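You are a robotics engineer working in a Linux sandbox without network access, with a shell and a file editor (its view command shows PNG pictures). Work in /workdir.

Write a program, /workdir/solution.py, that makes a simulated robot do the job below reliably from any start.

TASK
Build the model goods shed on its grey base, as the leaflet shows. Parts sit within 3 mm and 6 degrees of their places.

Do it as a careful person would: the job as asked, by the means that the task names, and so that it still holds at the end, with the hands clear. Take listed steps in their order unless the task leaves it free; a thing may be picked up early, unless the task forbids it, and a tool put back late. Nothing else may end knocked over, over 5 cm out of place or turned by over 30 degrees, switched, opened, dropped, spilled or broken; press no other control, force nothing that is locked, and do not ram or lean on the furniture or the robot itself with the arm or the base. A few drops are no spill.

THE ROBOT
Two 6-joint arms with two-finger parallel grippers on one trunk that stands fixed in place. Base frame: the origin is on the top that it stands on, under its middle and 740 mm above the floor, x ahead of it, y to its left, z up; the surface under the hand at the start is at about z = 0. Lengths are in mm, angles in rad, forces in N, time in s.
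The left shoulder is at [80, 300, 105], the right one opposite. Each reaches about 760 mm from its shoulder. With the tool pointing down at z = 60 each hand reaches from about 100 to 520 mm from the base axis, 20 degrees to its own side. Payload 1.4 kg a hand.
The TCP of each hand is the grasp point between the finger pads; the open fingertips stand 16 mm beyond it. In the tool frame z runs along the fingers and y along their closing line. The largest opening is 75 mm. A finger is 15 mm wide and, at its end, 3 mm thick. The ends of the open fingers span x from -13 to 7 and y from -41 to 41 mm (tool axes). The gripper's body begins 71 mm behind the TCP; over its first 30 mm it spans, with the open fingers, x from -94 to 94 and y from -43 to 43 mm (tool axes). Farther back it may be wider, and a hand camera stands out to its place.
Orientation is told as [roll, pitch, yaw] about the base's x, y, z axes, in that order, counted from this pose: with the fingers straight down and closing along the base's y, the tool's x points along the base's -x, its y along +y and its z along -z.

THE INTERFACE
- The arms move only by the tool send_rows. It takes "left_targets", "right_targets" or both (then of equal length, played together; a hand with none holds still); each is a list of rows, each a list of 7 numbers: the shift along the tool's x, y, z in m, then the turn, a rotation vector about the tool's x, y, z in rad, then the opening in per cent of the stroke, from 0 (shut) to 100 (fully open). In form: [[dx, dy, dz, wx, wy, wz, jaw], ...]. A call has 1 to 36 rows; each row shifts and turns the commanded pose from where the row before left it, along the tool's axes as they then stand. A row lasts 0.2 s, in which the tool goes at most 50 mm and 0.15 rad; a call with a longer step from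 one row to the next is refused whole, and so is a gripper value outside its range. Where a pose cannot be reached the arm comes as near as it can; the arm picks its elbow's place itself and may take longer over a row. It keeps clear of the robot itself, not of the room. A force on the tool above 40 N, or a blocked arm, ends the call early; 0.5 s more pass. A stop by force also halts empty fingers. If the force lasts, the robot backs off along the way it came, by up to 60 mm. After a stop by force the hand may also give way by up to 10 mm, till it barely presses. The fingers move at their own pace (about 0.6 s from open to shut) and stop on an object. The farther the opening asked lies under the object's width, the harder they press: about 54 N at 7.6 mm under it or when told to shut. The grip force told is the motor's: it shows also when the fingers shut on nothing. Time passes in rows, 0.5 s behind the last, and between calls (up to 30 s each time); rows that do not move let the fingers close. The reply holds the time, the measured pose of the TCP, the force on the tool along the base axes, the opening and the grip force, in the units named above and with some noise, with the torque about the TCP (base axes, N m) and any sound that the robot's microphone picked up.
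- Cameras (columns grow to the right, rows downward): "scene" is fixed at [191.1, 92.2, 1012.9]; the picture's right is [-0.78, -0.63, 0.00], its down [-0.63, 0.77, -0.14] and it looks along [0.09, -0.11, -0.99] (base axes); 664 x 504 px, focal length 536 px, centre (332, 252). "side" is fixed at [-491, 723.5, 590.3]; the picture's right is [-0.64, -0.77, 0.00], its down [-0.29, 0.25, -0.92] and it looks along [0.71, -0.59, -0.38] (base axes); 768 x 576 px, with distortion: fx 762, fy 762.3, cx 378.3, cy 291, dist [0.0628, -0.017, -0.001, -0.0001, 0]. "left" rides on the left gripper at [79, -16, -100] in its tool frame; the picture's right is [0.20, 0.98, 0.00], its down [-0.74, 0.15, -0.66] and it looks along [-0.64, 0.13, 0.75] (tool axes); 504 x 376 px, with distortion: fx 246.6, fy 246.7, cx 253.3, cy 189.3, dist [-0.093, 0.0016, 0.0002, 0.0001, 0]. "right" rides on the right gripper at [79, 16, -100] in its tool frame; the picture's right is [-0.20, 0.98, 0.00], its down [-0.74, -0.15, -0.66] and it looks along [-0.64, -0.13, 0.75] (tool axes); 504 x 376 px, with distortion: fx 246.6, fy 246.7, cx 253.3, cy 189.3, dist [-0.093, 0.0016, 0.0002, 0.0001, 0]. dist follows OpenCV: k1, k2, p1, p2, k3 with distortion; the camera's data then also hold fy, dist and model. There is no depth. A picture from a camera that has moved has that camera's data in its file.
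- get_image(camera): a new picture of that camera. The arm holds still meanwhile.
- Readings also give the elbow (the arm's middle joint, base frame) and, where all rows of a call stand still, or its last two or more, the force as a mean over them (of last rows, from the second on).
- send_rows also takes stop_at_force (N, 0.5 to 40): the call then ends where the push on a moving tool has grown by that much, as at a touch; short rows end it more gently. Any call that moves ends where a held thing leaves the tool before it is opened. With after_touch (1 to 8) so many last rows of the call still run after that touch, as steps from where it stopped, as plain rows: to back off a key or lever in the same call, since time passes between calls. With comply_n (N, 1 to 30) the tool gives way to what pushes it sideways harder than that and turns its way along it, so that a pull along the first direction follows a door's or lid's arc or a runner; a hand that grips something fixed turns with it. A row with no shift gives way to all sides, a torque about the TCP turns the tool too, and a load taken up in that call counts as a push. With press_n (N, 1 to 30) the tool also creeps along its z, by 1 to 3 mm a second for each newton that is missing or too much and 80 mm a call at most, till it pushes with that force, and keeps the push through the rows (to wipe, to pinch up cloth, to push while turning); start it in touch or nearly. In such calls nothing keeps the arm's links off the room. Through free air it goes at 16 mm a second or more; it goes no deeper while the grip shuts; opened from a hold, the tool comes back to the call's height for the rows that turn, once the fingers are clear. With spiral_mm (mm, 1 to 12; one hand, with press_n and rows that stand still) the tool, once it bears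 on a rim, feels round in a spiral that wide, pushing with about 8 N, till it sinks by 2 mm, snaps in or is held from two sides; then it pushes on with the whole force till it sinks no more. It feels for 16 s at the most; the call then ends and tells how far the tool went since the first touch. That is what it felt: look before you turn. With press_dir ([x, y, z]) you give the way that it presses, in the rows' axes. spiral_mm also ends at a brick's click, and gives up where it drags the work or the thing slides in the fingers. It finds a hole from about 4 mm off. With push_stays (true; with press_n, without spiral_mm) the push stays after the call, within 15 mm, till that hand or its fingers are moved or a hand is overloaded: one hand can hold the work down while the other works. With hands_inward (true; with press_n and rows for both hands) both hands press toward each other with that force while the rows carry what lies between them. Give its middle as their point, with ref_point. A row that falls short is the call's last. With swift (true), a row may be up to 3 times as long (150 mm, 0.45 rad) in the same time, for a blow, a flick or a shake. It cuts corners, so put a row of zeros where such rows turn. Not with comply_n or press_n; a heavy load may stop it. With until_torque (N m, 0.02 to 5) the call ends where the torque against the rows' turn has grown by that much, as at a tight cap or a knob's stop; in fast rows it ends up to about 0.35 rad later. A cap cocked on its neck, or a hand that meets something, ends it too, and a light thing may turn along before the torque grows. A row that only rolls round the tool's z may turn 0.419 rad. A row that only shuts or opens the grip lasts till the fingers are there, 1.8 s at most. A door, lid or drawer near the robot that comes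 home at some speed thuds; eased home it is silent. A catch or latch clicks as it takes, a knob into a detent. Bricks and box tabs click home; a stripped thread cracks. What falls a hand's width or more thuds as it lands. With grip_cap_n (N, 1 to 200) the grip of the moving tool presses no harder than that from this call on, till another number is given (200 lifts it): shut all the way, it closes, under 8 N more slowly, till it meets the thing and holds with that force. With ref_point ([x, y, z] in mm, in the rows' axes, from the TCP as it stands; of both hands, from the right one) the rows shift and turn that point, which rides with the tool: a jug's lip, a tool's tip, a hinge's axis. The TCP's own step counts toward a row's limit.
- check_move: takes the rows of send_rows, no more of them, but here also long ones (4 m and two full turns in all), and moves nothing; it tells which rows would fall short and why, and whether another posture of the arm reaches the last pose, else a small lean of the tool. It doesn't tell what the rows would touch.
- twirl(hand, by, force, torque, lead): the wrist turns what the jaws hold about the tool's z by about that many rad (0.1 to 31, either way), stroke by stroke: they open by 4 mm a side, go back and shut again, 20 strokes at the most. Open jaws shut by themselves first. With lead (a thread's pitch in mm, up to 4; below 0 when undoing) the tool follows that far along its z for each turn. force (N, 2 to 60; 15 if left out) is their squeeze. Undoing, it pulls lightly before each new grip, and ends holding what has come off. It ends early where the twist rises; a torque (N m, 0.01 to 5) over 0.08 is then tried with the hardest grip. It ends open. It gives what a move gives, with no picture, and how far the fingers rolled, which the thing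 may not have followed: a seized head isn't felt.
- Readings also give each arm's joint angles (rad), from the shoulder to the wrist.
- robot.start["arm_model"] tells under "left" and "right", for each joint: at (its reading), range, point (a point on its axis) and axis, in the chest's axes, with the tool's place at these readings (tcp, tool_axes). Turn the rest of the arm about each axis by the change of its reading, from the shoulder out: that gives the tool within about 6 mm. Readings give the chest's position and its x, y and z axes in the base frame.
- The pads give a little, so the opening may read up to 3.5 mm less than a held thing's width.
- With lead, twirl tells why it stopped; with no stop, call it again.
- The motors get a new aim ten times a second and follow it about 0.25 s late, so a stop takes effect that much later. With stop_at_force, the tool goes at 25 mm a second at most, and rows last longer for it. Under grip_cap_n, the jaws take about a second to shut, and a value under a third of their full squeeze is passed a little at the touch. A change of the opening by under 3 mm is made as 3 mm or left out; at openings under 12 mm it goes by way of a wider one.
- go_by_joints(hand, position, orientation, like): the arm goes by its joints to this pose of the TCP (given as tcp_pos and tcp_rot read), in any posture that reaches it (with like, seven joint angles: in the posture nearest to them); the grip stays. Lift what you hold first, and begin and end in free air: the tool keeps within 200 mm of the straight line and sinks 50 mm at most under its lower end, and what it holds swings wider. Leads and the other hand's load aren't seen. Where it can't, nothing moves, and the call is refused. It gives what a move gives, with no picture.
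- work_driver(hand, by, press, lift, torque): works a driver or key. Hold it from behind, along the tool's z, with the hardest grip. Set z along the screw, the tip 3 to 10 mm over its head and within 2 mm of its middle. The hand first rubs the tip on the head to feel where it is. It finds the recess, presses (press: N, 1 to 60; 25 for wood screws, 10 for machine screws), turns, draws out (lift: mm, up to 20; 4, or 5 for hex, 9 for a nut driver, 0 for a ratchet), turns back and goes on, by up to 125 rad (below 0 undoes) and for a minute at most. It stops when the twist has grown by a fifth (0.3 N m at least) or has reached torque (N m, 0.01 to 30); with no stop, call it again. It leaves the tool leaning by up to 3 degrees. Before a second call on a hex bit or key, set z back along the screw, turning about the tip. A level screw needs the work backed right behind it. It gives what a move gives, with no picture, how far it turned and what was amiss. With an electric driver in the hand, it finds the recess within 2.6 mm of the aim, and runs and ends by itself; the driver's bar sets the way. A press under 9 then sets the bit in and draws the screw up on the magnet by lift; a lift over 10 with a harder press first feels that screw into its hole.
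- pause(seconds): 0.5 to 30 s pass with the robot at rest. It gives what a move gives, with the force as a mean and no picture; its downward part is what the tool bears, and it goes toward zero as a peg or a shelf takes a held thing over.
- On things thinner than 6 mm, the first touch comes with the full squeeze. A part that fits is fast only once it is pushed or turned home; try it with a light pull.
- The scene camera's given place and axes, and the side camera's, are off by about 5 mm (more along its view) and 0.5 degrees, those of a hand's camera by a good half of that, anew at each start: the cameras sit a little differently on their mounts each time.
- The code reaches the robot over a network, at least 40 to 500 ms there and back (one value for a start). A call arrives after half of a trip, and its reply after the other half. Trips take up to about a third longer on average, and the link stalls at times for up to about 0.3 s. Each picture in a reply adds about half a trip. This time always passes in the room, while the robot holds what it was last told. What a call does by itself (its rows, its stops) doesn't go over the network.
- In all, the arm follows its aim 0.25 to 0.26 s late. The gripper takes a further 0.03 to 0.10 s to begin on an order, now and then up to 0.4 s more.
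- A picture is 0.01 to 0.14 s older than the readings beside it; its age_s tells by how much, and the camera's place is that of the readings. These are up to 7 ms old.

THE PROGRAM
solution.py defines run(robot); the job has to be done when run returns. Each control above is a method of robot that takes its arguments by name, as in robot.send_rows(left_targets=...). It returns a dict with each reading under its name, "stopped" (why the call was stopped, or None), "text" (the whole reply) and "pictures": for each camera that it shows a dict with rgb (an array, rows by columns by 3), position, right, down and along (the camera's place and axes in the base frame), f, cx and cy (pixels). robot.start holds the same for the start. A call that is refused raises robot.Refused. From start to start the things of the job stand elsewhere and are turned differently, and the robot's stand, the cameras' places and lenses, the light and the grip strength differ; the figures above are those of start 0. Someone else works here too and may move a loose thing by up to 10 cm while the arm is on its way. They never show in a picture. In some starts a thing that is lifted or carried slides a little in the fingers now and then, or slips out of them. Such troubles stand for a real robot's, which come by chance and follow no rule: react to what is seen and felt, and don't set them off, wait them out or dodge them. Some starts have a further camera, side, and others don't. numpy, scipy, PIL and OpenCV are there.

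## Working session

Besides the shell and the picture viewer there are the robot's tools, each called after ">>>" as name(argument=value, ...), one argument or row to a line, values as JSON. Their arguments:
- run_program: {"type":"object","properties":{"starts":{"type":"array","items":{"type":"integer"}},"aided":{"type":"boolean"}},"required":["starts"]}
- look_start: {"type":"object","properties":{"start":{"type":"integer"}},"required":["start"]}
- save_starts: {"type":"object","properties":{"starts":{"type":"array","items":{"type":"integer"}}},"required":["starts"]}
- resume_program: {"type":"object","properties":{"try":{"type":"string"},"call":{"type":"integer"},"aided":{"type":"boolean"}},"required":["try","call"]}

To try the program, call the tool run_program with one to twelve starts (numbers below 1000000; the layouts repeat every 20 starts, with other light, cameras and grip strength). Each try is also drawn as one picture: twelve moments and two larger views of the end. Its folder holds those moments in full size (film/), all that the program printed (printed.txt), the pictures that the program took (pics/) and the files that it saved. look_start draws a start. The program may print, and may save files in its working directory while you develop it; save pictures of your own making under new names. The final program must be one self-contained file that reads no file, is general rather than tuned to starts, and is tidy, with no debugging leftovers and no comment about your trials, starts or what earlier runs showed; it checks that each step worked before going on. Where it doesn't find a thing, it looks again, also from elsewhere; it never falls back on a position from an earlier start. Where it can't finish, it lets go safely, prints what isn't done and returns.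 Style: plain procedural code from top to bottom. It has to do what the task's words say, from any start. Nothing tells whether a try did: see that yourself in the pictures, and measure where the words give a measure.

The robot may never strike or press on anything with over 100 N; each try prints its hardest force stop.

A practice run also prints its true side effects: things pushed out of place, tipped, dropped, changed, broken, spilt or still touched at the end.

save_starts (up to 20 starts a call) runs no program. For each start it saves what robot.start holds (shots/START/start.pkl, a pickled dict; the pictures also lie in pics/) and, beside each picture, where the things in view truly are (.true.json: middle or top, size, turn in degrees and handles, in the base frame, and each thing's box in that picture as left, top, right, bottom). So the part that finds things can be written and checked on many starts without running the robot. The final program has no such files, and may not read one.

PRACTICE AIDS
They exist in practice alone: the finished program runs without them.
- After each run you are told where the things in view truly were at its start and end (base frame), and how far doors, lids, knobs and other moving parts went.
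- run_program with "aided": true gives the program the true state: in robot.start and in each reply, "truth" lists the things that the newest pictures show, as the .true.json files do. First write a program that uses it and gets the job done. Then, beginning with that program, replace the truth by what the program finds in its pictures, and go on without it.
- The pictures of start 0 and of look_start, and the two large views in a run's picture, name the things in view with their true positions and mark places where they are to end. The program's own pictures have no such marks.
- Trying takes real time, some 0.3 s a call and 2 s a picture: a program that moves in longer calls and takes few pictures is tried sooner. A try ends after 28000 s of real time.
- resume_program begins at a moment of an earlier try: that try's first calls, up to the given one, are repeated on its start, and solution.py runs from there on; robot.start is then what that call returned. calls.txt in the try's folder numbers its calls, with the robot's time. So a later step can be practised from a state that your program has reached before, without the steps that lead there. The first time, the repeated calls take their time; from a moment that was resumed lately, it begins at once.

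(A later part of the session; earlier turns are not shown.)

```bash
cd /workdir/dev/src; cat f_arms.py g_plan.py
```

```text
# ---------------------------------------------------------------- the arms

HANDS = {"left": 1, "right": -1}
ARMS = {}
FOOT = (60.0, 300.0, 105.0)
SHOULDER, UPPER_ARM, FOREARM, FOREARM_BEND, WRIST = 20.0, 264.0, 252.24, 0.2402, 74.1
DOWN = np.diag([-1.0, 1.0, -1.0, 1.0])
WRIST_TO_TCP = at(44.0, 0.0, 166.2)
LOWEST = np.array([-2.58, -1.536, 0.45, -1.536, -1.536, -2.059])
HIGHEST = np.array([2.58, 2.059, 3.054, 1.536, 1.536, 2.059])
FRICTION = np.array([0.006, 0.019, 0.017, 0.014, 0.012, 0.011])  # how far each joint trails its aim
STROKE = 75.0
ERROR_KINDS = {"zero": [0.02, 0.04, 0.04, 0.05, 0.04, 0.03],
               "sag": [1e-4, 0.008, 0.008, 0.012, 0.012, 1e-4],
               "play": [0.003, 1e-4, 1e-4, 0.001, 0.001, 0.001]}
UNMODELLED = spread(1.0, 1.0, 1.0, 0.25, 0.25, 0.25)
JITTER = spread(0.4, 0.4, 0.3, 0.08, 0.08, 0.08)


def links(q):
    """The poses of upper arm, forearm, wrist and TCP on the arm's foot, at these joint angles."""
    q = np.moveaxis(q, -1, 0)
    upper = turn("z", q[0]) @ at(x=SHOULDER) @ turn("y", q[1])
    fore = upper @ at(z=UPPER_ARM) @ turn("y", q[2] - FOREARM_BEND)
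    wrist = fore @ at(z=FOREARM) @ turn("y", q[3] + FOREARM_BEND) @ at(z=WRIST) @ turn("y", -np.pi)
    return upper, fore, wrist, wrist @ turn("x", q[4]) @ turn("z", q[5]) @ DOWN @ WRIST_TO_TCP


def joints_for(T):
    """The joint angles for these poses of the TCP on the arm's foot; nan where out of reach."""
    W = T @ inverse(WRIST_TO_TCP) @ DOWN
    heading = np.arctan2(W[..., 1, 3], W[..., 0, 3])
    M = turn("z", -heading) @ W
    pitch = np.arctan2(M[..., 0, 2], M[..., 2, 2]) + np.pi
    out, up = M[..., 0, 3] - SHOULDER - WRIST * np.sin(pitch), M[..., 2, 3] - WRIST * np.cos(pitch)
    cosine = (out ** 2 + up ** 2 - UPPER_ARM ** 2 - FOREARM ** 2) / (2 * UPPER_ARM * FOREARM)
    bend = np.arccos(np.where(np.abs(cosine) < 1, cosine, np.nan))
    shoulder = np.arctan2(out, up) - np.arctan2(FOREARM * np.sin(bend), UPPER_ARM + FOREARM * np.cos(bend))
    return np.stack([heading, shoulder, bend + FOREARM_BEND, pitch - shoulder - bend - FOREARM_BEND,
                     np.arcsin(np.clip(-M[..., 1, 2], -1, 1)), np.arctan2(M[..., 1, 0], M[..., 1, 1])], -1)


def jacobian(q):
    """The shift and turn of the TCP, in the tool's axes, for each joint's turn."""
    D = inverse(links(q)[3]) @ links(q + 1e-5 * np.eye(6))[3]
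    return np.c_[D[:, :3, 3], D[:, 2, 1], D[:, 0, 2], D[:, 1, 0]].T / 1e-5


def foot_of(hand):
    return at(FOOT[0], FOOT[1] * HANDS[hand], FOOT[2])


def joints_at(hand, T):
    """The true joint angles that bring the TCP to these poses of the map."""
    return joints_for(inverse(where(hand + " foot")) @ T @ inverse(FRAMES[hand]["T"]))


def error_sizes(q, side):
    """How strongly each kind of joint error acts: always, by the hand's lever, by the last move."""
    heights = apply(links(q + 1e-4 * np.eye(7, 6))[3], [(-30, 0, -110)])[:, 0, 2]
    return {"zero": np.ones(6), "sag": (heights[6] - heights[:6]) / 1e-4 / 300, "play": side}


def joint_errors(hand, q, side):
    """How far the joints truly are from their readings."""
    return sum(FRAMES[f"{hand} {kind}"]["errors"] * size for kind, size in error_sizes(q, side).items())


def place_arm(hand):
    """Sets the arm's frame by its readings and by what is known of their errors."""
    arm = ARMS[hand]
    arm["q"] = arm["read"] + joint_errors(hand, arm["read"], arm["side"])
    sizes, J = error_sizes(arm["read"], arm["side"]), jacobian(arm["q"])
    FRAMES[hand + " arm"].update(T=links(arm["q"])[3],
                                 gain=sum(J * size @ FRAMES[f"{hand} {kind}"]["gain"] for kind, size in sizes.items()))


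def room_in_joints(hand, q):
    """How far the joints stay inside their ranges, truly and by their readings."""
    read = q - FRAMES[hand + " zero"]["errors"]
    room = np.minimum(np.minimum(q, read - FRICTION) - LOWEST, HIGHEST - np.maximum(q, read + FRICTION))
    return np.nan_to_num(room.min(-1), nan=-1.0)


def take_joints(hand, read):
    """Takes in new joint readings; what the error model misses fades as the posture changes."""
    arm, rows = ARMS[hand], FRAMES[hand]["rows"]
    way = length(read - arm["read"])
    if way > 0.003:
        kept = np.exp(-way / 0.8)
        FRAMES[hand]["T"] = nudge(kept * offset(np.eye(4), FRAMES[hand]["T"]))
        COV[rows, :] *= kept
        COV[:, rows] *= kept
        loosen(hand, (1 - kept ** 2) * UNMODELLED + JITTER)
    arm["read"] = read
    place_arm(hand)


def read_pose(reply, hand):
    turned = Rotation.from_euler("xyz", reply[hand + "_tcp_rot"]).as_matrix()
    return pose(turned, reply[hand + "_tcp_pos"]) @ DOWN


def take_readings(reply):
    for hand, arm in ARMS.items():
        take_joints(hand, joints_for(inverse(foot_of(hand)) @ read_pose(reply, hand)))
        arm["opening"] = reply[hand + "_opening"]
        for side in (-1, 1):
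            put(f"{hand} finger {side}", at(y=side * arm["opening"] / 2), spread(0, 0.3, 0, 0, 0, 0), hand, FINGERS[side])


def enter_arms(start):
    for hand in HANDS:
        T = read_pose(start, hand)
        ARMS[hand] = {"read": joints_for(inverse(foot_of(hand)) @ T), "side": np.zeros(6), "bias": np.zeros(6), "band": FRICTION,
                      "jaw": STROKE, "held": None}
        for kind, sizes in ERROR_KINDS.items():
            put(f"{hand} {kind}", np.eye(4), np.diag(np.square(sizes)))
        put(hand + " foot", foot_of(hand), spread(20, 20, 20, 0.4, 0.4, 0))
        put(hand + " arm", np.eye(4), np.zeros((6, 6)), hand + " foot")
        put(hand, np.eye(4), UNMODELLED, hand + " arm")
        put(hand + " grip", np.eye(4), np.zeros((6, 6)), hand)
        put(hand + " camera", inverse(T) @ camera_pose(start["pictures"][hand]), spread(2.2, 2.2, 2.8, 0.3, 0.3, 0.3), hand)
    take_readings(start)
    for hand in HANDS:
        settle(hand, where(hand), (6, 6, 6, 30, 30, 30))


# ---------------------------------------------------------------- moving

def set_aim(robot, hand):
    """Makes the pose that the arm reads its commanded pose, from which the next rows count."""
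    arm = ARMS[hand]
    arm["aim"] = np.clip(arm["read"], LOWEST + 0.01, HIGHEST - 0.01)
    T = foot_of(hand) @ links(arm["aim"])[3] @ DOWN
    try:
        take_readings(robot.go_by_joints(hand=hand, position=T[:3, 3].tolist(),
                                         orientation=Rotation.from_matrix(T[:3, :3]).as_euler("xyz").tolist()))
    except robot.Refused:
        pass


def send_aims(robot, hand, aims, rest, **options):
    """Plays these joint aims as rows. False if the robot ended that early."""
    arm, rows = ARMS[hand], []
    jaw = float(np.clip(arm["jaw"] / STROKE, 0, 1) * 100)
    for aim in aims:
        T = links(np.linspace(arm["aim"], aim, 9))[3]
        count = int(max(max(length(step[:3]) / 42, length(step[3:]) / 0.13) for step in map(offset, T, T[1:])) * 8) + 1
        T = links(np.linspace(arm["aim"], aim, count + 1))[3]
        rows += [[*(step * (0.001, 0.001, 0.001, 1, 1, 1)).tolist(), jaw] for step in map(offset, T, T[1:])]
        arm["aim"] = aim
    rows += [[0.0] * 6 + [jaw]] * rest
    for first in range(0, len(rows), 36):
        reply = robot.send_rows(**{hand + "_targets": rows[first:first + 36]}, **options)
        take_readings(reply)
        if reply["stopped"] or "out of reach" in reply["text"]:
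            set_aim(robot, hand)
            return False
    return True


def aims_along(hand, path):
    """The aims that lead the true joints along a path: each leads its joint by the friction."""
    arm = ARMS[hand]
    here, aim, aims = arm["q"], arm["aim"], []
    for q in path:
        moves = np.abs(q - here) > 0.0015
        side = np.where(moves, np.sign(q - here), arm["side"])
        lead = side * arm["band"] + arm["bias"] - joint_errors(hand, q - arm["q"] + arm["read"], side)
        if (side != arm["side"]).any():
            aims.append(np.where(moves, here + lead - 0.15 * side * arm["band"], aim))
        here, aim, arm["side"] = np.where(moves, q, here), np.where(moves, q + lead, aim), side
        aims.append(aim)
    return np.clip(aims, LOWEST + 0.003, HIGHEST - 0.003)


def follow(robot, hand, path, rest=3, free=True):
    """Leads the arm along a path of true joint angles; in free air, learns how far it trails."""
    arm = ARMS[hand]
    before = arm["read"]
    done = send_aims(robot, hand, aims_along(hand, path), rest)
    if done and free and rest > 1:
        trailed = arm["aim"] - arm["read"] - arm["side"] * arm["band"] - arm["bias"]
        trailed = np.clip(trailed, -0.008, 0.008) * ((np.abs(arm["read"] - before) > 0.003) | (trailed * arm["side"] > 0))
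        arm["bias"] = arm["bias"] + 0.2 * trailed
        arm["band"] = np.clip(arm["band"] + 0.12 * trailed * arm["side"], 0.4 * FRICTION, 2 * FRICTION)
    return done


def line(hand, A, B, step=12.0):
    """The joint angles along a straight line of the TCP, without its first pose."""
    way = offset(A, B)
    count = int(max(length(way[:3]) / step, length(way[3:]) / 0.08)) + 1
    return joints_at(hand, np.array([A @ nudge(way * k / count) for k in range(1, count + 1)]))


def go_straight(robot, hand, T, step=12.0, **options):
    path = line(hand, where(hand), T, step)
    return not np.isnan(path).any() and follow(robot, hand, path, **options)


def set_jaws(robot, hand, opening, **options):
    ARMS[hand]["jaw"] = opening
    return send_aims(robot, hand, [], 2, **options)


# ---------------------------------------------------------------- keeping clear

def finger_balls():
    """Balls (x, y, z, radius) that fill the finger on the +y side, with its pad at y = 0."""
    heights, backs, thicknesses = np.array(FINGER_SECTIONS[::-1])[:, [0, 2, 4]].T
    balls = []
    for z in (13.5, 8, 1, -7, -16, -27, -40, -55, -72):
        radius = max(np.interp(z, heights, thicknesses) / 2, 2.0)
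        front, back = 7.5 - radius, np.interp(z, heights, backs) + 0.7 * radius
        count = int((front - back) / max(8.0, 1.6 * radius)) + 2
        balls += [(x, radius, z, radius) for x in np.linspace(back, front, count)]
    return np.array(balls)


FINGER_BALLS = finger_balls()
BODY_BALLS = np.array([(x, y, -80, 22) for x in (-72, -44, -14) for y in (-25, 0, 25)]
                      + [(x, -6 - x / 8, -122 + x / 8, 8) for x in range(0, 70, 13)]
                      + [(-44, 0, -125, 32), (-44, 0, -166, 34), (85, -17, -109, 19)])
LINK_BALLS = [np.array(balls, float) for balls in (
    [(0, 0, z, 42) for z in (90, 150, 210, 264)],
    [(-30, 0, z, 40) for z in (40, 100, 160, 220)],
    [(0, 0, WRIST, 42), (0, 0, 35, 36), (62, 0, 18, 40)])]
FIXTURES = {}


def hand_balls(hand, openings):
    fingers = np.concatenate([FINGER_BALLS + (0, opening / 2, 0, 0) for opening in openings])
    return np.concatenate([fingers, fingers * (1, -1, 1, 1), BODY_BALLS * (1, HANDS[hand], 1, 1)])


def moved_hull(planes, T):
    normals = planes[:, :3] @ T[:3, :3].T
    return np.c_[normals, planes[:, 3] - normals @ T[:3, 3]]


def hulls_of(names):
    return [moved_hull(planes, where(name)) for name in names for planes in FRAMES[name]["form"]["hulls"]]


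def obstacles(hand, skip=()):
    """The planes of the convex hulls that this arm must keep clear of, apart from these things."""
    fixed = [hull for name, hulls in FIXTURES.items() if name != hand for hull in hulls]
    return fixed + hulls_of([name for name in scenery() if name not in skip])


def gaps(centres, radii, hulls):
    """For each set of balls, the least gap to these hulls."""
    points = centres.reshape(-1, 3).T.astype(np.float32)
    least = np.full(points.shape[1], 1e3, np.float32)
    for planes in hulls:
        planes = planes.astype(np.float32)
        least = np.minimum(least, (planes[:, :3] @ points + planes[:, 3:]).max(0))
    return (least.reshape(centres.shape[:-1]) - radii).min(-1, initial=1e3)


def clearance(hand, q, openings, hulls, load=None):
    """The least gap, at each of these joint angles, between the room and the arm with its load,
    which is given as points in the tool's axes."""
    *arm, tool = [where(hand + " foot") @ T for T in links(q)]
    balls = hand_balls(hand, openings)
    if load is not None:
        balls = np.concatenate([np.c_[load, np.zeros(len(load))], balls])
    centres = np.concatenate([apply(T, some[:, :3]) for T, some in zip([tool @ FRAMES[hand]["T"], *arm], [balls, *LINK_BALLS])], -2)
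    radii = np.concatenate([some[:, 3] for some in [balls, *LINK_BALLS]])
    body = slice(len(balls) - len(BODY_BALLS), len(balls))
    upper_arm = centres[..., None, len(balls):len(balls) + 4, :]
    own = (length(centres[..., body, None, :] - upper_arm).min(-1) - radii[body]).min(-1) - 50
    beyond_shoulder = np.arange(len(radii)) != len(balls)
    return np.minimum(own, gaps(centres[..., beyond_shoulder, :], radii[beyond_shoulder], hulls))


def load_of(hand):
    name = ARMS[hand]["held"]
    return apply(where(name, hand), FRAMES[name]["form"]["outline"]) if name else None


def route(hand, goal):
    """Joint angles to pass on the way to the goal, high enough to clear the room; None if none do."""
    start, hulls, load = ARMS[hand]["q"], obstacles(hand), load_of(hand)
    openings = [max(ARMS[hand]["opening"], ARMS[hand]["jaw"])]
    ends = clearance(hand, np.array([start, goal]), openings, hulls, load)
    raised = [(a, b) for a in (0, 0.12, 0.25, 0.45) for b in (0, 0.12, 0.25, 0.45)]
    vias = np.array([start, goal]) - np.array(raised)[..., None] * (0, 1, 0, 0, 0, 0)
    best = None
    for _ in range(6):
        corners = np.concatenate([np.tile(start, (len(vias), 1, 1)), vias, np.tile(goal, (len(vias), 1, 1))], 1)
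        q = np.concatenate([np.linspace(corners[:, k], corners[:, k + 1], count, axis=1) for k, count in enumerate((8, 30, 8))], 1)
        way = np.cumsum(length(np.diff(q, axis=1, prepend=q[:, :1]) * (1, 1, 1, 0.6, 0.6, 0.3)), 1) * 330
        wanted = np.minimum(ends[0] + 0.25 * way, ends[1] + 0.25 * (way[:, -1:] - way)) - 2
        lack = (np.minimum(wanted, 25.0) - clearance(hand, q, openings, hulls, load)).max(1)
        cost = way[:, -1] + 60 * np.maximum(lack, 0) + 1e4 * (room_in_joints(hand, vias).min(1) < -0.03)
        k = cost.argmin()
        if best is None or cost[k] < best[0]:
            best = cost[k], lack[k], vias[k]
        if best[1] <= 1:
            break
        vias = best[2] + RANDOM.normal(size=(24, 2, 6)) * (0.12, 0.15, 0.2, 0.2, 0.1, 0.2) * RANDOM.uniform(0.2, 1.5, (24, 1, 1))
    return [*best[2], goal] if best[1] < 8 else None


def pass_through(robot, hand, goal):
    """Brings the arm to these joint angles, clear of the room; a move that ends early is planned anew."""
    for _ in range(3):
        path = None if np.isnan(goal).any() else route(hand, goal)
        if path is not None and follow(robot, hand, np.repeat(path, (2, 2, 1), axis=0)):
            return True
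    return False


def park(robot, hand):
    """Swings the arm out to its side, where it is out of the way and hides nothing."""
    parked = np.array([2.3 * HANDS[hand], -0.1, 1.4, 1.3, 0.0, 0.0])
    return np.abs(ARMS[hand]["q"] - parked).max() < 0.2 or pass_through(robot, hand, parked)


def travel(robot, hand, goal):
    return all(park(robot, other) for other in HANDS if other != hand) and pass_through(robot, hand, goal)


def enter_fixtures(scene_camera):
    """The table, the arms' columns and the trunk with the pole that leans toward the fixed camera."""
    FIXTURES["table"] = [np.array([[0, 0, 1.0, 0]])]
    FIXTURES["trunk"] = [drum(52, (0, 110), "lead", sides=10)["planes"],
                         solid([(x + k * scene_camera[0], y + k * scene_camera[1], k * scene_camera[2])
                                for x in (-45, 45) for y in (-45, 45) for k in (0, 0.6)], "lead")["planes"]]
    FIXTURES["columns"] = [moved_hull(part["planes"], at(FOOT[0], FOOT[1] * side)) for side in HANDS.values()
                           for part in (drum(55, (0, 140), "lead", sides=10), block(70, 204, (0, 8), "lead"))]
    for hand in HANDS:
        FIXTURES[hand] = [moved_hull(drum(75, (0, 430), "lead", sides=10)["planes"], at(*foot_of(hand)[:2, 3]))]
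```

```bash
cd /workdir/dev/src; cat h_find.py h_look.py
```

```text
# ---------------------------------------------------------------- finding things

WORK_AREA = np.array([(0.0, -760.0), (660.0, 760.0)])
COLOUR_DOUBT = np.array([0.7, 0.28, 0.28], np.float32)


def mismatch(tones, wanted):
    """From 0 to about 2: how unlike these tones are."""
    return 0.5 * np.log1p(np.square((tones - wanted) / COLOUR_DOUBT).sum(-1))


def pixel_grid(low, high, stride):
    """The middles of the squares of stride by stride pixels, from the low square up to the high one."""
    return (np.stack(np.meshgrid(np.arange(low[0], high[0]), np.arange(low[1], high[1])), -1) + 0.5) * stride - 0.5


def exposed(colours, gain):
    """The tones that usual colours get in a picture with this gain for red, green and blue."""
    return tone(np.minimum((colours + 25.0) * gain - 25, 255)).astype(np.float32)


def colour_gain(rgb, choices):
    """The gain under which most pixels show their colour of one of the choices, and each choice shows."""
    def worth(gain):
        return sum(np.exp(-4 * mismatch(tone(rgb), exposed(colours, gain))).sum() ** 0.5 for colours in choices)

    best = max(np.concatenate([((rgb + 25) / (colours + 25))[::len(rgb) // 40 + 1] for colours in choices]), key=worth)
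    for size in (0.06, 0.03):
        best = max([best, *best * np.exp(RANDOM.normal(0, size, (25, 1)) + RANDOM.normal(0, size / 4, (25, 3)))], key=worth)
    return best


def compare(view, names, stride):
    """The picture's tones, how badly these things explain them, how high those stand there, and the colour gain."""
    C, size = where(view["camera"]), view["size"] // stride
    directions = rays(view, pixel_grid((0, 0), size, stride).reshape(-1, 2))
    depth, _, colours, _ = cast(C, directions, names)
    points = apply(C, directions * depth[:, None])
    rgb = cv2.resize(view["rgb"][:size[1] * stride, :size[0] * stride], size, interpolation=cv2.INTER_AREA)
    inside = np.flatnonzero(((points[:, :2] > WORK_AREA[0]) & (points[:, :2] < WORK_AREA[1])).all(1))
    some = RANDOM.choice(inside, 3000) if len(inside) else np.arange(len(points))
    choices = [colours[some]] if "mat" in names else [colours[some], np.array(PAINTS["mat"][0])]
    gain = colour_gain(rgb.reshape(-1, 3)[some], choices)
    tones = tone(rgb)
    return (tones, mismatch(tones, exposed(colours, gain).reshape(tones.shape)), points[:, 2].reshape(tones.shape[:2])), gain


def slide(view, name, compared, gain, stride, reach):
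    """Slides the likeness of a thing over the picture by up to so many squares.

    Returns how much better, up to 1, it explains the picture at its best, and the shift on the table to there.
    """
    C, names = where(view["camera"]), family(name)
    outline = np.concatenate([apply(where(other), FRAMES[other]["form"]["outline"]) for other in names])
    pixels = project(view, apply(inverse(C), outline)) / stride
    low, high = pixels.min(0).astype(int) - 5, pixels.max(0).astype(int) + 7
    grid = pixel_grid(low, high, stride)
    _, owner, colour, _ = cast(C, rays(view, grid.reshape(-1, 2)), names)
    inside = (owner >= 0).reshape(grid.shape[:2]).astype(np.float32)
    rim = cv2.dilate(inside, np.ones((11, 11))) - cv2.dilate(inside, np.ones((5, 5)))
    rows, columns = [np.arange(low[k] - reach, high[k] + reach) for k in (1, 0)]
    tones, miss, height = [image[np.ix_(rows.clip(0, len(image) - 1), columns.clip(0, image.shape[1] - 1))] for image in compared]
    shown = (height < outline[:, 2].max()) * np.outer(rows == rows.clip(0, len(compared[1]) - 1), columns == columns.clip(0, compared[1].shape[1] - 1))
    score = -(name != "leaflet") * 0.7 * cv2.matchTemplate(miss * shown, rim, cv2.TM_CCORR) / rim.sum()
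    _, firsts, shade = np.unique(colour @ (1, 512, 512 ** 2) * (owner >= 0), return_index=True, return_inverse=True)
    for k in range(1, len(firsts)):
        better = (miss - mismatch(tones, exposed(colour[firsts[k]], gain))) * shown
        score += cv2.matchTemplate(better, (shade == k).reshape(inside.shape).astype(np.float32), cv2.TM_CCORR) / inside.sum()
    _, best, _, spot = cv2.minMaxLoc(score)
    middle = outline.mean(0)
    way = C[:3, :3] @ rays(view, project(view, apply(inverse(C), [middle]))[0] + (np.array(spot) - reach) * stride)
    return best, C[:3, 3] + way * (middle[2] - C[2, 3]) / way[2] - middle


def candidates(view, name, rests, area):
    """The poses, with scores and the best first, in which the picture may show a thing: it rests in
    one of the given poses, turned about the vertical by up to the angle given with it, and within this area."""
    frame, C, kept = FRAMES[name], where(view["camera"]), FRAMES[name]["T"]
    size = (frame["form"]["high"] - frame["form"]["low"])[:2]
    pixel = C[2, 3] / view["focal"][0]
    stride, cell = int(np.sqrt(size.prod()) / pixel / 35) + 1, 0.09 * C[2, 3] + 0.1 * size.max()
    others = [other for other in things() if other not in family(name)]
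    compared, gain = compare(view, others, stride)
    taken = hulls_of(set(others) - {"mat"}) + FIXTURES["trunk"] + FIXTURES["columns"]
    cells = np.stack(np.meshgrid(*[np.linspace(a, b, int((b - a) / cell) * 2 + 3)[1::2] for a, b in area.T], 0), -1).reshape(-1, 3)
    seen = apply(inverse(C), cells)
    cells = cells[(seen[:, 2] > 0.5 * length(seen)) & (np.abs(project(view, seen) / view["size"] - 0.5) < 0.56).all(1)]

    def attempt(T, reach):
        frame["T"] = T
        score, shift = slide(view, name, compared, gain, stride, int(reach / pixel / stride) + 1)
        T = at(*shift) @ T
        free = score > 0 and (T[:2, 3] > area[0]).all() and (T[:2, 3] < area[1]).all() and gaps(apply(T, [frame["form"]["outline"].mean(0)]), 0, taken) > 0
        return score if free else -1.0, T

    found, step = [], 30 * DEG * min(1.0, (size.min() / size.max()) ** 0.5 * 1.2)
    for middle, (rest, span) in itertools.product(cells, rests):
        yaws = np.linspace(-span, span, int(2 * span / step) + 2)[:-1] + span / (int(2 * span / step) + 1)
        found += [max((attempt(at(*middle, yaw) @ rest, 0.75 * cell) for yaw in yaws), key=first)]
    found = sorted(found, key=first, reverse=True)[:4]
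    for turned in (0.33 * step, 0.11 * step):
        found = [max((attempt(pose(rotation((0, 0, k * turned)) @ T[:3, :3], T[:3, 3]), 0.15 * cell) for k in (-1, 0, 1)), key=first)
                 for _, T in found]
    frame["T"] = kept
    return sorted(found, key=first, reverse=True)


def first(pair):
    return pair[0]


# ---------------------------------------------------------------- looking

# How far each loose thing must be turned each way to show all its looks, in degrees.
YAW_SPANS = {"base": 180, "roof": 180, "beam": 90, "chimney": 45, "barrel": 0, "vent": 90, "pot": 0,
             "post rack": 90, "wall rack": 180, "mat": 5, "leaflet": 10}
TWINS = {"base": 180, "roof": 180, "vent": 90}  # turned by this, they look much the same from afar
ROUGHLY = spread(6, 6, 0.3, 0.05, 0.05, 4)
CREEP, SLID = spread(0.15, 0.02, 0.3, 0.05, 0.2, 0.05), spread(1.5, 0, 2.5, 0, 5, 0)
LENSES, REFUTED = {}, []


def picture(robot, camera):
    return make_view(camera + " camera", robot.get_image(camera=camera)["pictures"][camera])


def share_of(shown, names):
    """The share of the edges of these things that a fit has found; 0 if hardly any are in view."""
    counts, shares = np.array([shown.get(name, (0, 0)) for name in names], float).reshape(-1, 2).T
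    return counts @ shares / counts.sum() if counts.sum() >= 14 else 0.0


def confirm(view, names):
    """Fits these things to the picture and keeps the fit if their edges show. Things that
    spoil it are left out and count as unsure from then on. Returns the things that show."""
    before = remember()
    shown = fit(view, names) if names else {}
    missed = [name for name, (count, share) in shown.items() if count >= 40 and share < 0.2]
    rest = [name for name in names if name not in missed]
    if missed and share_of(shown, rest) > 0.4:
        recall(before)
        shown = fit(view, rest)
    if share_of(shown, rest) <= 0.4:
        recall(before)
        return []
    for name in missed:
        FRAMES[name]["sure"] = False
    return [name for name in rest if share_of(shown, [name]) > 0.4]


def spot(view, name, poses, cov):
    """Seeks a thing, with all that is on it, round these poses and their twins. Returns the share of it that shows."""
    before, results = remember(), [(0.0, None)]
    for T, twin in itertools.product(poses, {0, TWINS.get(name, 0)}):
        FRAMES[name]["T"] = T @ turn("z", twin * DEG)
        loosen(name, cov)
        fit(view, family(name))
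        results.append((share_of(fit(view, family(name)), family(name)), remember()))
        recall(before)
    share, best = max(results, key=first)
    if share > 0.45:
        recall(best)
        for other in family(name):
            FRAMES[other]["sure"] = True
    return share


def check_grip(view, hand):
    """Fits the held part where it has been in the fingers or, if that is clearly better, where it may have slid to."""
    held, grip, before = ARMS[hand]["held"], hand + " grip", remember()
    results = [(0.3, before)]
    for slid in (0, 3, 7, 11, 15):
        FRAMES[grip]["T"] = FRAMES[grip]["T"] @ at(*where(grip)[2, :3] * -slid)
        loosen(grip, SLID if slid else CREEP)
        fit(view, [held])
        results.append((agreement(view, held) - 0.05 * (slid > 0), remember()))
        recall(before)
    recall(max(results, key=first)[1])
    say("  NOTE slid" if max(results, key=first)[0] > max(results[1][0], 0.3) else "  grip shares", np.array([r[0] for r in results[1:]]), six(offset(before[1][grip]["T"], FRAMES[grip]["T"])))


def look(robot, hand, name):
    """Takes a picture and corrects the map by it. True if it shows this thing, or none is asked for."""
    view, held = picture(robot, hand), ARMS[hand]["held"]
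    if held:
        check_grip(view, hand)
    shown = confirm(view, [other for other in scenery() if FRAMES[other]["sure"]])
    if not name or FRAMES[name]["sure"] and set(shown) & set(family(name)):
        return True
    FRAMES[name]["sure"] = False
    if FRAMES[name]["parent"] or held:
        return spot(view, name, [FRAMES[name]["T"]], 0.05 * ROUGHLY) > 0.45
    before, T = remember(), FRAMES[name]["T"]
    if spot(view, name, [T], ROUGHLY) < 0.75:
        recall(before)
        near = candidates(view, name, [(np.eye(4), YAW_SPANS.get(name, 180) * DEG)], T[:2, 3] + [(-110, -110), (110, 110)])
        spot(view, name, [T] + [other for score, other in near[:2] if score > 0], ROUGHLY)
    return FRAMES[name]["sure"]


def viewpoint(points, names=()):
    """A hand and joint angles from which its camera has these points, and many edges of these things, in view."""
    middle, size = points.mean(0), length(np.ptp(points, axis=0))
    count, best = 600, []
    for hand in HANDS:
        tilt, aside = RANDOM.normal(-5, 15, count) * DEG, RANDOM.normal(0, 8, count) * DEG
        farther = 1 + 0.8 * RANDOM.random(count) ** 2
        T = turn("z", RANDOM.uniform(-np.pi, np.pi, count)) @ turn("x", aside) @ turn("y", tilt) @ DOWN
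        sight = unit(RANDOM.normal((0, -0.33, 1), (0.12, 0.06, 0), (count, 3))) * ((150 + 0.35 * size) * farther)[:, None]
        T[:, :3, 3] = middle - apply(T @ FRAMES[hand + " camera"]["T"], sight[:, None])[:, 0]
        q = joints_at(hand, T)
        usable = np.flatnonzero(room_in_joints(hand, q) > 0.05)
        if not len(usable):
            continue
        margin = 15 + 2 * min(doubt(hand)[2], 12)
        usable = usable[clearance(hand, q[usable], [STROKE], obstacles(hand), load_of(hand)) > margin]
        cost = 3 * farther + np.abs(tilt) + np.abs(aside) + 0.15 * length(np.nan_to_num(q) - ARMS[hand]["q"])
        for k in usable[np.argsort(cost[usable])[:12]]:
            put("lookout", T[k] @ FRAMES[hand + " camera"]["T"], np.zeros((6, 6)))
            edges = len(expected_edges({**LENSES[hand], "camera": "lookout"}, names)["index"]) if names else 0
            best.append((cost[k] - 2.5 * np.log(edges + 5), hand, q[k]))
    return min(best, key=first)[1:] if best else None


def inspect(robot, name):
    """Looks at a thing from near by, and if need be from elsewhere. True if it is where it is mapped."""
    for _ in range(2):
        points = apply(where(name), FRAMES[name]["form"]["outline"])
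        chosen = viewpoint(points, family(name))
        if chosen:
            ARMS[chosen[0]]["jaw"] = STROKE
            if travel(robot, *chosen) and look(robot, chosen[0], name):
                return True
    return False


def seek(views, name, area):
    """Maps a thing where these pictures show it best, leaving out places that have proved empty."""
    put(name, np.eye(4), ROUGHLY, None, FORMS[kind_of(name)])
    found = [pair for view in views for pair in candidates(view, name, [(np.eye(4), YAW_SPANS.get(name, 180) * DEG)], area)]
    found = [(score, T) for score, T in found
             if score > 0 and all(other != name or length(T[:2, 3] - place) > 25 for other, place in REFUTED)]
    FRAMES[name].update(T=max(found, key=first)[1] if found else np.eye(4), absent=not found)
    return bool(found)


def round_the_mat():
    return np.clip(where("mat")[:2, 3] + [(-500, -400), (300, 400)], *WORK_AREA)


def overview(robot):
    for hand in HANDS:
        park(robot, hand)
    return [picture(robot, "scene")]


def sweep(robot):
    """Pictures that the hands take of the whole work area from above, each with its camera's pose."""
    views, (low, high) = [], round_the_mat()
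    for x, y in itertools.product(np.linspace(low[0], high[0], 5)[1::2], np.linspace(low[1], high[1], 7)[1::2]):
        chosen = viewpoint(np.array([(x + a, y + b, 0) for a in (-140, 140) for b in (-140, 140)]))
        if chosen and travel(robot, *chosen):
            view = picture(robot, chosen[0])
            confirm(view, [name for name in scenery() if FRAMES[name]["sure"]])
            put(f"lookout {len(views)}", where(view["camera"]), np.zeros((6, 6)))
            views.append({**view, "camera": f"lookout {len(views)}"})
    return views


def locate(robot, name):
    """Makes sure where a loose thing is, seeking it anew if it is not where it is mapped."""
    views = []
    for looking in (overview, None, sweep, None, None, overview):
        if not FRAMES[name]["absent"]:
            if inspect(robot, name):
                return True
            REFUTED.append((name, where(name)[:2, 3]))
            FRAMES[name]["absent"] = True
        views = looking(robot) if looking else views
        seek(views, name, round_the_mat())
    return not FRAMES[name]["absent"] and inspect(robot, name)


def enter_kit():
    """The mat with the two racks on it, and the parts that stand in those."""
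    put("mat", np.eye(4), ROUGHLY, None, FORMS["mat"])
    for rack, place in (("post rack", at(-98, -225)), ("wall rack", at(-53, 225))):
        put(rack, place, spread(2, 2, 0.3, 0.05, 0.05, 0.7), "mat", FORMS[rack])
    for name, (rack, place) in RACKED.items():
        put(name, place, spread(0.4, 0.4, 0.1, 0.3, 0.2, 0.6), rack, FORMS[kind_of(name)])


def beside_the_mat():
    """Hulls for other people's work on either side of the mat: low things, tall things and leaflets."""
    parts = [(360, block(340, 800, (0, 35), "lead")), (405, block(340, 800, (0, 110), "lead")),
             (450, plate([(155, 0), (310, 270), (410, 0)], 800, "lead"))]
    return [moved_hull(part["planes"], where("mat") @ at(y=side * (gap + 400))) for gap, part in parts for side in (-1, 1)]


def survey(robot):
    """Maps the work area from the fixed camera; returns whether the kit is there."""
    pictures = robot.start["pictures"]
    enter_arms(robot.start)
    enter_fixtures(pictures["scene"]["position"])
    put("scene camera", camera_pose(pictures["scene"]), np.zeros((6, 6)))
    FIXTURES["unknown"] = [box((150, 900), (-900, 900), (0, 100), "lead")["planes"]]
    for hand in HANDS:
        LENSES[hand] = make_view(hand + " camera", pictures[hand])
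        confirm(LENSES[hand], [f"{hand} finger {side}" for side in FINGERS])
        set_aim(robot, hand)
    views = overview(robot)
    enter_kit()
    if not seek(views, "mat", WORK_AREA + [(200, 300), (-200, -300)]):
        return False
    seek(views, "leaflet", where("mat")[:2, 3] + [(60, -150), (220, 150)])
    FIXTURES["unknown"] = beside_the_mat()
    for name in ("base", "roof", "beam", "chimney", "barrel", "vent", "pot"):
        seek(views, name, round_the_mat())
    return True
```

```bash
cd /workdir/dev/src; cat i_grasp.py j_build.py
```

```text
# ---------------------------------------------------------------- choosing a grasp

# In how many ways each kind of part looks the same when it is turned about its upright axis.
WAYS = {"post": 4, "chimney": 4, "barrel": 36, "pot": 18, "roof": 1}
# Where the pads may press each kind of part: the point, the turn of their closing line from the
# part's y axis in degrees, the part's width there, and how far beyond the TCP that point may lie.
WALL_HOLDS = [((x, 0, z), 0, 5.5, (0, 4, 8)) for x in (-8, 0, 8) for z in (48, 54)] + [((0, 0, 45), 90, 58.8, (12,))]
DOOR_HOLDS = [((x, 0, 55), 0, 5.5, (10.5,)) for x in (-10, -5, 0, 5, 10)] + WALL_HOLDS[-1:]
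GABLE_HOLDS = [((x, 0, z), 0, 5.5, (0,)) for x in (-8, 0, 8) for z in (42, 54, 66)] + [((0, 0, 55), 90, 70.8, (12,))]
HOLDS = {
    "post": [((0, 0, 57), 0, 16, (0, 9))],
    "plain": WALL_HOLDS, "window": WALL_HOLDS, "door": DOOR_HOLDS, "gable": GABLE_HOLDS, "partition": GABLE_HOLDS,
    "beam": [((x, 0, 7), 0, 10, (11, 13)) for x in (-68, -42, -34, -26, 26, 34, 42, 68)],
    "roof": [((x, 0, 46), across, 12, (9, 11)) for x in (-10, 0, 10) for across in (0, 180)],
    "chimney": [((0, 0, 36), 0, 21.8, (-8, 0, 7))],
    "vent": [((0, 0, 23), 0, 17, (0, 4, 9)), ((0, 0, 23), 90, 24.8, (0, 4, 9))],
    "barrel": [((x, 0, 22), 0, 21.4, (0, 5, 9)) for x in (-2.5, 0, 2.5)],
    "pot": [((0, 0, 19), 0, 13.3, (3, 6, 9))],
}
JAW_ROOM = 15.0  # by how much the fingers open wider than the part


def symmetries(name):
    ways = WAYS.get(kind_of(name), 2)
    return turn("z", np.arange(ways) * 2 * np.pi / ways)


def grasps(hand, name):
    """The poses of the TCP on a part in which the hand touches it with the pads alone,
    the part's width at each, and how firm each is."""
    found = []
    tilts = turn("y", np.arange(-180, 180, 10) * DEG) @ DOWN
    for point, across, width, depths in HOLDS[kind_of(name)]:
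        balls = hand_balls(hand, [width + 2])
        for depth in depths:
            poses = at(*point, across * DEG) @ tilts @ at(z=-depth)
            free = gaps(apply(poses, balls[:, :3]), balls[:, 3], FRAMES[name]["form"]["pieces"]) > 0
            found += [(T, width, 1 - depth / 50 - length(point[:2]) / 400) for T in poses[free]]
    return [np.array(column) for column in zip(*found)]


def headroom(name, T, grasp):
    """How far the hand must rise from this grasp to be clear above the part in pose T."""
    top = apply(T, FRAMES[name]["form"]["outline"])[..., 2].max(-1)
    return top + 28 - (T @ grasp)[..., 2, 3]


def ease(hand, name, T, poses, widths, entry=None):
    """From 0 to 1, for each turn of the part that looks the same and each grasp: how well the hand
    takes the part from pose T or, given the depth of its seat, sets it there."""
    poses = symmetries(name)[:, None] @ poses
    worth, tools, hulls = np.zeros(poses.shape[:2]), T @ poses, obstacles(hand, family(name))
    for width in np.unique(widths):
        some = np.nonzero((tools[..., 2, 2] < -0.4) & (widths == width))
        heights = (np.full(len(some[0]), entry + 10) if entry else headroom(name, T, poses[some]))[:, None] * (0, 0.2, 0.5, 1)
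        q = joints_at(hand, at(z=heights, yaw=0 * heights) @ tools[some][:, None])
        room = room_in_joints(hand, q).min(-1)
        some, q, room = tuple(index[room > 0.01] for index in some), q[room > 0.01], room[room > 0.01]
        gap = clearance(hand, q, (width, min(width + JAW_ROOM, STROKE)), hulls).min(1)
        upright = np.exp(-(np.arcsin(-tools[some][:, 2, 0]) - 5 * DEG) ** 2)
        worth[some] = np.interp(gap, (-7, -1, 1, 3, 8), (0, 0.03, 0.3, 0.65, 1)) * np.minimum(room / 0.1, 1) ** 0.5 * upright
    return worth


def spare_places(name):
    """Places (support, pose on it, depth) where a part can be put down for a new grasp: free
    places in its rack, and free spots on the table, where it stands up or lies as it does now."""
    form, hulls = FRAMES[name]["form"], obstacles(None, family(name) + ["mat"])[1:]
    places = [(rack, place, 10) for other, (rack, place) in RACKED.items()
              if name in RACKED and rack == RACKED[name][0] and (other == name or FRAMES[other]["parent"] == "base")
              and FRAMES[other]["form"]["high"][0] >= form["high"][0]]
    rests = [] if name in RACKED else [np.eye(4)]
    if lean_of(where(name)) > 45 * DEG and not FRAMES[name]["parent"]:
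        rests.append(pose(where(name)[:3, :3], (0, 0, -(form["outline"] @ where(name)[2, :3]).min())))
    for rest in rests:
        spots = RANDOM.uniform(*np.clip(round_the_mat(), (130, -900), (500, 900)), (3000, 2))
        poses = at(*spots.T, yaw=RANDOM.uniform(-np.pi, np.pi, len(spots))) @ rest
        filling = np.concatenate([form["outline"], (form["outline"] + form["outline"].mean(0)) / 2])
        free = gaps(apply(poses, filling), 0, hulls)
        places += [(None, poses[k], 8) for k in np.argsort(-np.minimum(free, 25), kind="stable")[:50] if free[k] > 8]
    return places


def pose_of(place):
    return where(place[0]) @ place[1] if place[0] else place[1]


def plan_move(name, goal):
    """The best next move of a part toward its goal: the hand, the grasp, the part's width there and the
    place to bring it to, which is a spare one if no grasp serves both for taking it and for the goal."""
    options = {hand: grasps(hand, name) for hand in HANDS}

    def eases(T, entry=None):
        return {hand: ease(hand, name, T, *options[hand][:2], entry) for hand in HANDS}

    def best(start, end, place):
        moves = []
        for hand, (poses, widths, firmness) in options.items():
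            low, high = np.sort([start[hand].max(0), end[hand].max(0)], 0)
            worth = low * (0.8 + 0.2 * high) * firmness
            k = worth.argmax()
            before, after = symmetries(name)[[start[hand][:, k].argmax(), end[hand][:, k].argmax()]]
            moves.append((worth[k], hand, before @ poses[k], widths[k], (place[0], place[1] @ after @ inverse(before), place[2])))
        return max(moves, key=first)

    here, there = eases(where(name)), eases(pose_of(goal), goal[2])
    moves = [best(here, there, goal)]
    reachable = min(max(each.max() for each in either.values()) for either in (here, there))
    for place in spare_places(name) if moves[0][0] < 0.3 * reachable else []:
        worth, *move = best(here, eases(pose_of(place), place[2]), place)
        onward = best(eases(pose_of(place)), there, goal)[0] if worth > 0 else 0
        moves.append((0.5 * min(worth, onward) + 1e-3 * (worth + onward), *move))
        if moves[-1][0] > 0.35 * reachable:
            break
    worth, *move = max(moves, key=first)
    say("STEP", name, move[0], round(worth, 2), "tilt", round(np.arcsin(-(where(name) @ move[1])[2, 0]) / DEG), move[1][:3, 3], move[3][0], move[3][1][:3, 3])
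    return move if worth > 0 else None


def spare_place(hand, name):
    """The best place to put down the part that this hand holds."""
    grasp, width = where(hand, name)[None], np.array([ARMS[hand]["width"]])
    worths = [(worth, (place[0], place[1] @ turned, place[2])) for place in spare_places(name)
              for worth, turned in zip(ease(hand, name, pose_of(place), grasp, width, place[2])[:, 0], symmetries(name))]
    return max(worths, key=first)[1]


# ---------------------------------------------------------------- taking and setting parts

GRIP_FORCE = 50.0
CLOSING = spread(0.2, 3.0, 0.2, 3.0, 0.2, 3.0)
BUMPED = spread(0.5, 0.5, 0.02, 0.01, 0.01, 0.3)
PRESSED = spread(1.0, 1.0, 1.5, 0.4, 0.4, 0.2)
RELEASED = spread(0.7, 0.7, 1.0, 1.2, 1.2, 1.2)
# How far off a part may be along its x and y and still enter its seat, if it is not a wall.
PLAY = {"post": (0.5, 0.5), "beam": (3.0, 0.6), "roof": (3.0, 3.0), "chimney": (0.7, 0.7), "vent": (0.6, 0.5),
        "barrel": (0.6, 0.6), "pot": (0.4, 0.4)}


def holds(hand):
    return ARMS[hand]["opening"] > 0.7 * ARMS[hand]["width"] - 1.5


def rise(robot, hand, height):
    """Lifts the hand straight up by this much, or as far as the joints allow."""
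    path = line(hand, where(hand), at(z=height) @ where(hand))
    path = path[np.cumprod(room_in_joints(hand, path) > -0.01).astype(bool)]
    return len(path) > 0 and follow(robot, hand, path, free=False)


def relax(robot, hand):
    """Takes the push off the arm without moving it."""
    arm = ARMS[hand]
    arm["side"] = np.zeros(6)
    send_aims(robot, hand, [arm["read"] + arm["bias"]], 1)


def approach(robot, hand, name, grasp, height, within):
    """Brings the open hand to this height over its grasp, looking and correcting till it is about that near."""
    for patience in (1.0, 1.0, 1.6, 2.2, 2.8):
        goal = at(z=height) @ where(name) @ grasp
        say("  approach", round(height), six(offset(where(hand), goal)), six(doubt(name, hand)))
        if length(goal[:3, 3] - where(hand)[:3, 3]) < within * patience:
            return True
        go_straight(robot, hand, goal)
        if not look(robot, hand, name if height else None):
            break
    return False


def take(robot, hand, name, grasp, width):
    """Picks a part up. True if the fingers have closed on it."""
    arm, grip, lift = ARMS[hand], hand + " grip", headroom(name, where(name), grasp)
    arm.update(jaw=width + JAW_ROOM, width=width)
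    if not (travel(robot, hand, joints_at(hand, at(z=lift) @ where(name) @ grasp)) and look(robot, hand, name)
            and approach(robot, hand, name, grasp, lift, 3.5)):
        return False
    near = approach(robot, hand, name, grasp, 0, 1.5)
    if near:
        relax(robot, hand)
        set_jaws(robot, hand, 0, grip_cap_n=GRIP_FORCE)
        send_aims(robot, hand, [], 4)
    say("  opening", arm["opening"], width)
    if not (near and width - 4 < arm["opening"] < width + 2):
        set_jaws(robot, hand, width + JAW_ROOM)
        rise(robot, hand, lift)
        FRAMES[name]["sure"] = False
        return False
    if FRAMES[name]["parent"]:
        loosen(FRAMES[name]["parent"], BUMPED)
    put(grip, grasp, np.zeros((6, 6)), name)
    hang(grip, hand)
    put(name, inverse(grasp), np.zeros((6, 6)), grip)
    loosen(grip, CLOSING)
    settle(grip, np.eye(4), (30, 0.15, 30, 0.3, 30, 0.4), hand)
    say("  grip", six(offset(np.eye(4), FRAMES[grip]["T"])), six(doubt(grip, hand)))
    arm["held"] = name
    rise(robot, hand, max(30, 100 - where(name)[2, 3]))
    return True


def insert(robot, hand, name, support, seat, entry):
    """Brings the held part down into its seat; where it meets the rim, lifts it and aims where
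    the seat is likeliest to be after all. True if it has gone in."""
    def tool_at(height, aside=(0, 0)):
        return at(z=height) @ pose_of((support, seat)) @ at(*aside) @ inverse(where(name, hand))

    def height():
        return where(name)[2, 3] - pose_of((support, seat))[2, 3]

    def watch():
        seen = holds(hand) and look(robot, hand, support)
        say("  seen", seen, six(offset(seat, where(name, support))), doubt(name, support)[:3], "grip", six(offset(np.eye(4), FRAMES[hand + " grip"]["T"])))
        return seen

    def lower(heights, aside):
        follow(robot, hand, joints_at(hand, np.array([tool_at(z, aside) for z in heights])), free=False)
        say("  lowered, by readings", six(offset(seat, where(name, support))), aside)
        loosen(hand, PRESSED)
        if support:
            loosen(lineage(support)[-1], BUMPED)
        seen = watch()
        loosen(hand, PRESSED)
        return seen

    entered, play = max(entry / 2, entry - 4.5), PLAY.get(kind_of(name), (0.6, 2.0))
    aims = np.array(list(itertools.product(np.linspace(-2, 2, 17), repeat=2)))
    hits = np.exp(-np.square((aims[:, None] - aims) / np.hypot(play, 0.5)).sum(2))
    chances = (1 + np.square(aims / 0.9).sum(1)) ** -2
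    hovers = joints_at(hand, np.array([tool_at(entry + gap) for gap in (30, 20, 10)]))
    if not (holds(hand) and travel(robot, hand, hovers[np.minimum(room_in_joints(hand, hovers), 0.02).argmax()]) and watch()):
        return False
    for attempt in range(14):
        aim = aims[(hits @ chances).argmax()]
        go_straight(robot, hand, tool_at(entry + 5, aim), step=6)
        if not (watch() and lower(np.linspace(entry + 4, max(entry - 9, -4), 6), aim)):
            return False
        for _ in range(2):
            if 3 < height() < entered and not lower(np.linspace(height(), -4, int(height() / 6) + 2)[1:], aim):
                return False
        if height() < entered:
            say("TAPS", name, attempt + 1)
            return True
        chances *= 1 - 0.8 * np.exp(-np.square((aims - offset(seat, where(name, support))[:2]) / play).sum(1))
        loosen(hand + " grip", 2 * CREEP)
        rise(robot, hand, entry + 12 - height())
    return False


def let_go(robot, hand, support):
    """Opens the fingers, leaves the part on this support, lifts the hand off it and looks at it."""
    arm = ARMS[hand]
    name = arm["held"]
    relax(robot, hand)
    hang(name, support)
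    loosen(name, RELEASED)
    arm["held"] = None
    set_jaws(robot, hand, arm["width"] + JAW_ROOM)
    rise(robot, hand, headroom(name, where(name), where(hand, name)))
    look(robot, hand, name)


def move_part(robot, name, goal):
    """Makes one move of a part toward its goal. One that does not go in is put down for a new grasp."""
    move = plan_move(name, goal)
    if not (move and take(robot, move[0], name, *move[1:3])):
        return
    hand, place = move[0], move[3]
    if not insert(robot, hand, name, *place) and holds(hand):
        rise(robot, hand, place[2] + 10)
        place = spare_place(hand, name)
        say("NOTE aside", name, place[0], place[1][:3, 3])
        insert(robot, hand, name, *place)
    if holds(hand):
        let_go(robot, hand, place[0])
    else:
        say("NOTE dropped", name, where(name)[:3, 3])
        hang(name, None)
        FRAMES[name]["absent"], ARMS[hand]["held"] = True, None


# ---------------------------------------------------------------- the job

# The leaflet's steps: each part with what it sits on, its seat there, and how far above the seat it enters.
STEPS = {
    **{f"post {number}": ("base", at(x, y, 4), 14) for number, (x, y) in enumerate(SOCKETS, 1)},
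    "partition": ("base", at(-10, 0, DECK, np.pi / 2), 60.5),
    "gable 1": ("base", at(-78, 0, DECK, np.pi / 2), 60.5),
    "gable 2": ("base", at(58, 0, DECK, np.pi / 2), 60.5),
    "plain": ("base", at(-44, 40, DECK), 60.5),
    "window 1": ("base", at(24, 40, DECK), 60.5),
    "door": ("base", at(-44, -40, DECK), 60.5),
    "window 2": ("base", at(24, -40, DECK), 60.5),
    "beam": ("base", at(-10, 0, 98), 12),
    "roof": ("base", at(-10, 0, 75), 12),
    "chimney": ("roof", at(50, 0, 43.2), 9),
    "vent": ("roof", at(-47, 0, 43.2), 9),
    "barrel": ("base", at(85, -36, 14), 4),
    "pot": ("chimney", at(0, 0, 33.3), 8),
}


def nearest_seat(name):
    support, seat, _ = STEPS[name]
    return min(seat @ symmetries(name), key=lambda T: length(offset(T, where(name, support))[3:]))


def seated(name):
    """Whether the part has been seen in its seat."""
    miss = offset(nearest_seat(name), where(name, STEPS[name][0]))
    return (FRAMES[name]["sure"] and name in things() and length(miss[:2]) < 2.6 and abs(miss[2]) < 3.2
            and length(miss[3:5]) < 4 * DEG and (abs(miss[5]) < 4.5 * DEG or len(symmetries(name)) > 4))


def build_step(robot, name):
    """Sets one part, in several moves if need be. True if it has been seen in its seat."""
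    for _ in range(6):
        if not all(FRAMES[thing]["sure"] or locate(robot, thing) for thing in ("base", name)):
            break
        if not seated(name):
            move_part(robot, name, STEPS[name])
        say("  seated?", name, FRAMES[name]["sure"], six(offset(nearest_seat(name), where(name, STEPS[name][0]))), six(doubt(name, STEPS[name][0])))
        if seated(name):
            settle(name, nearest_seat(name), (0.5, 0.5, 0.4, 0.4, 0.4, 1.5 if len(symmetries(name)) < 5 else 30), STEPS[name][0])
            return True
    return False
```

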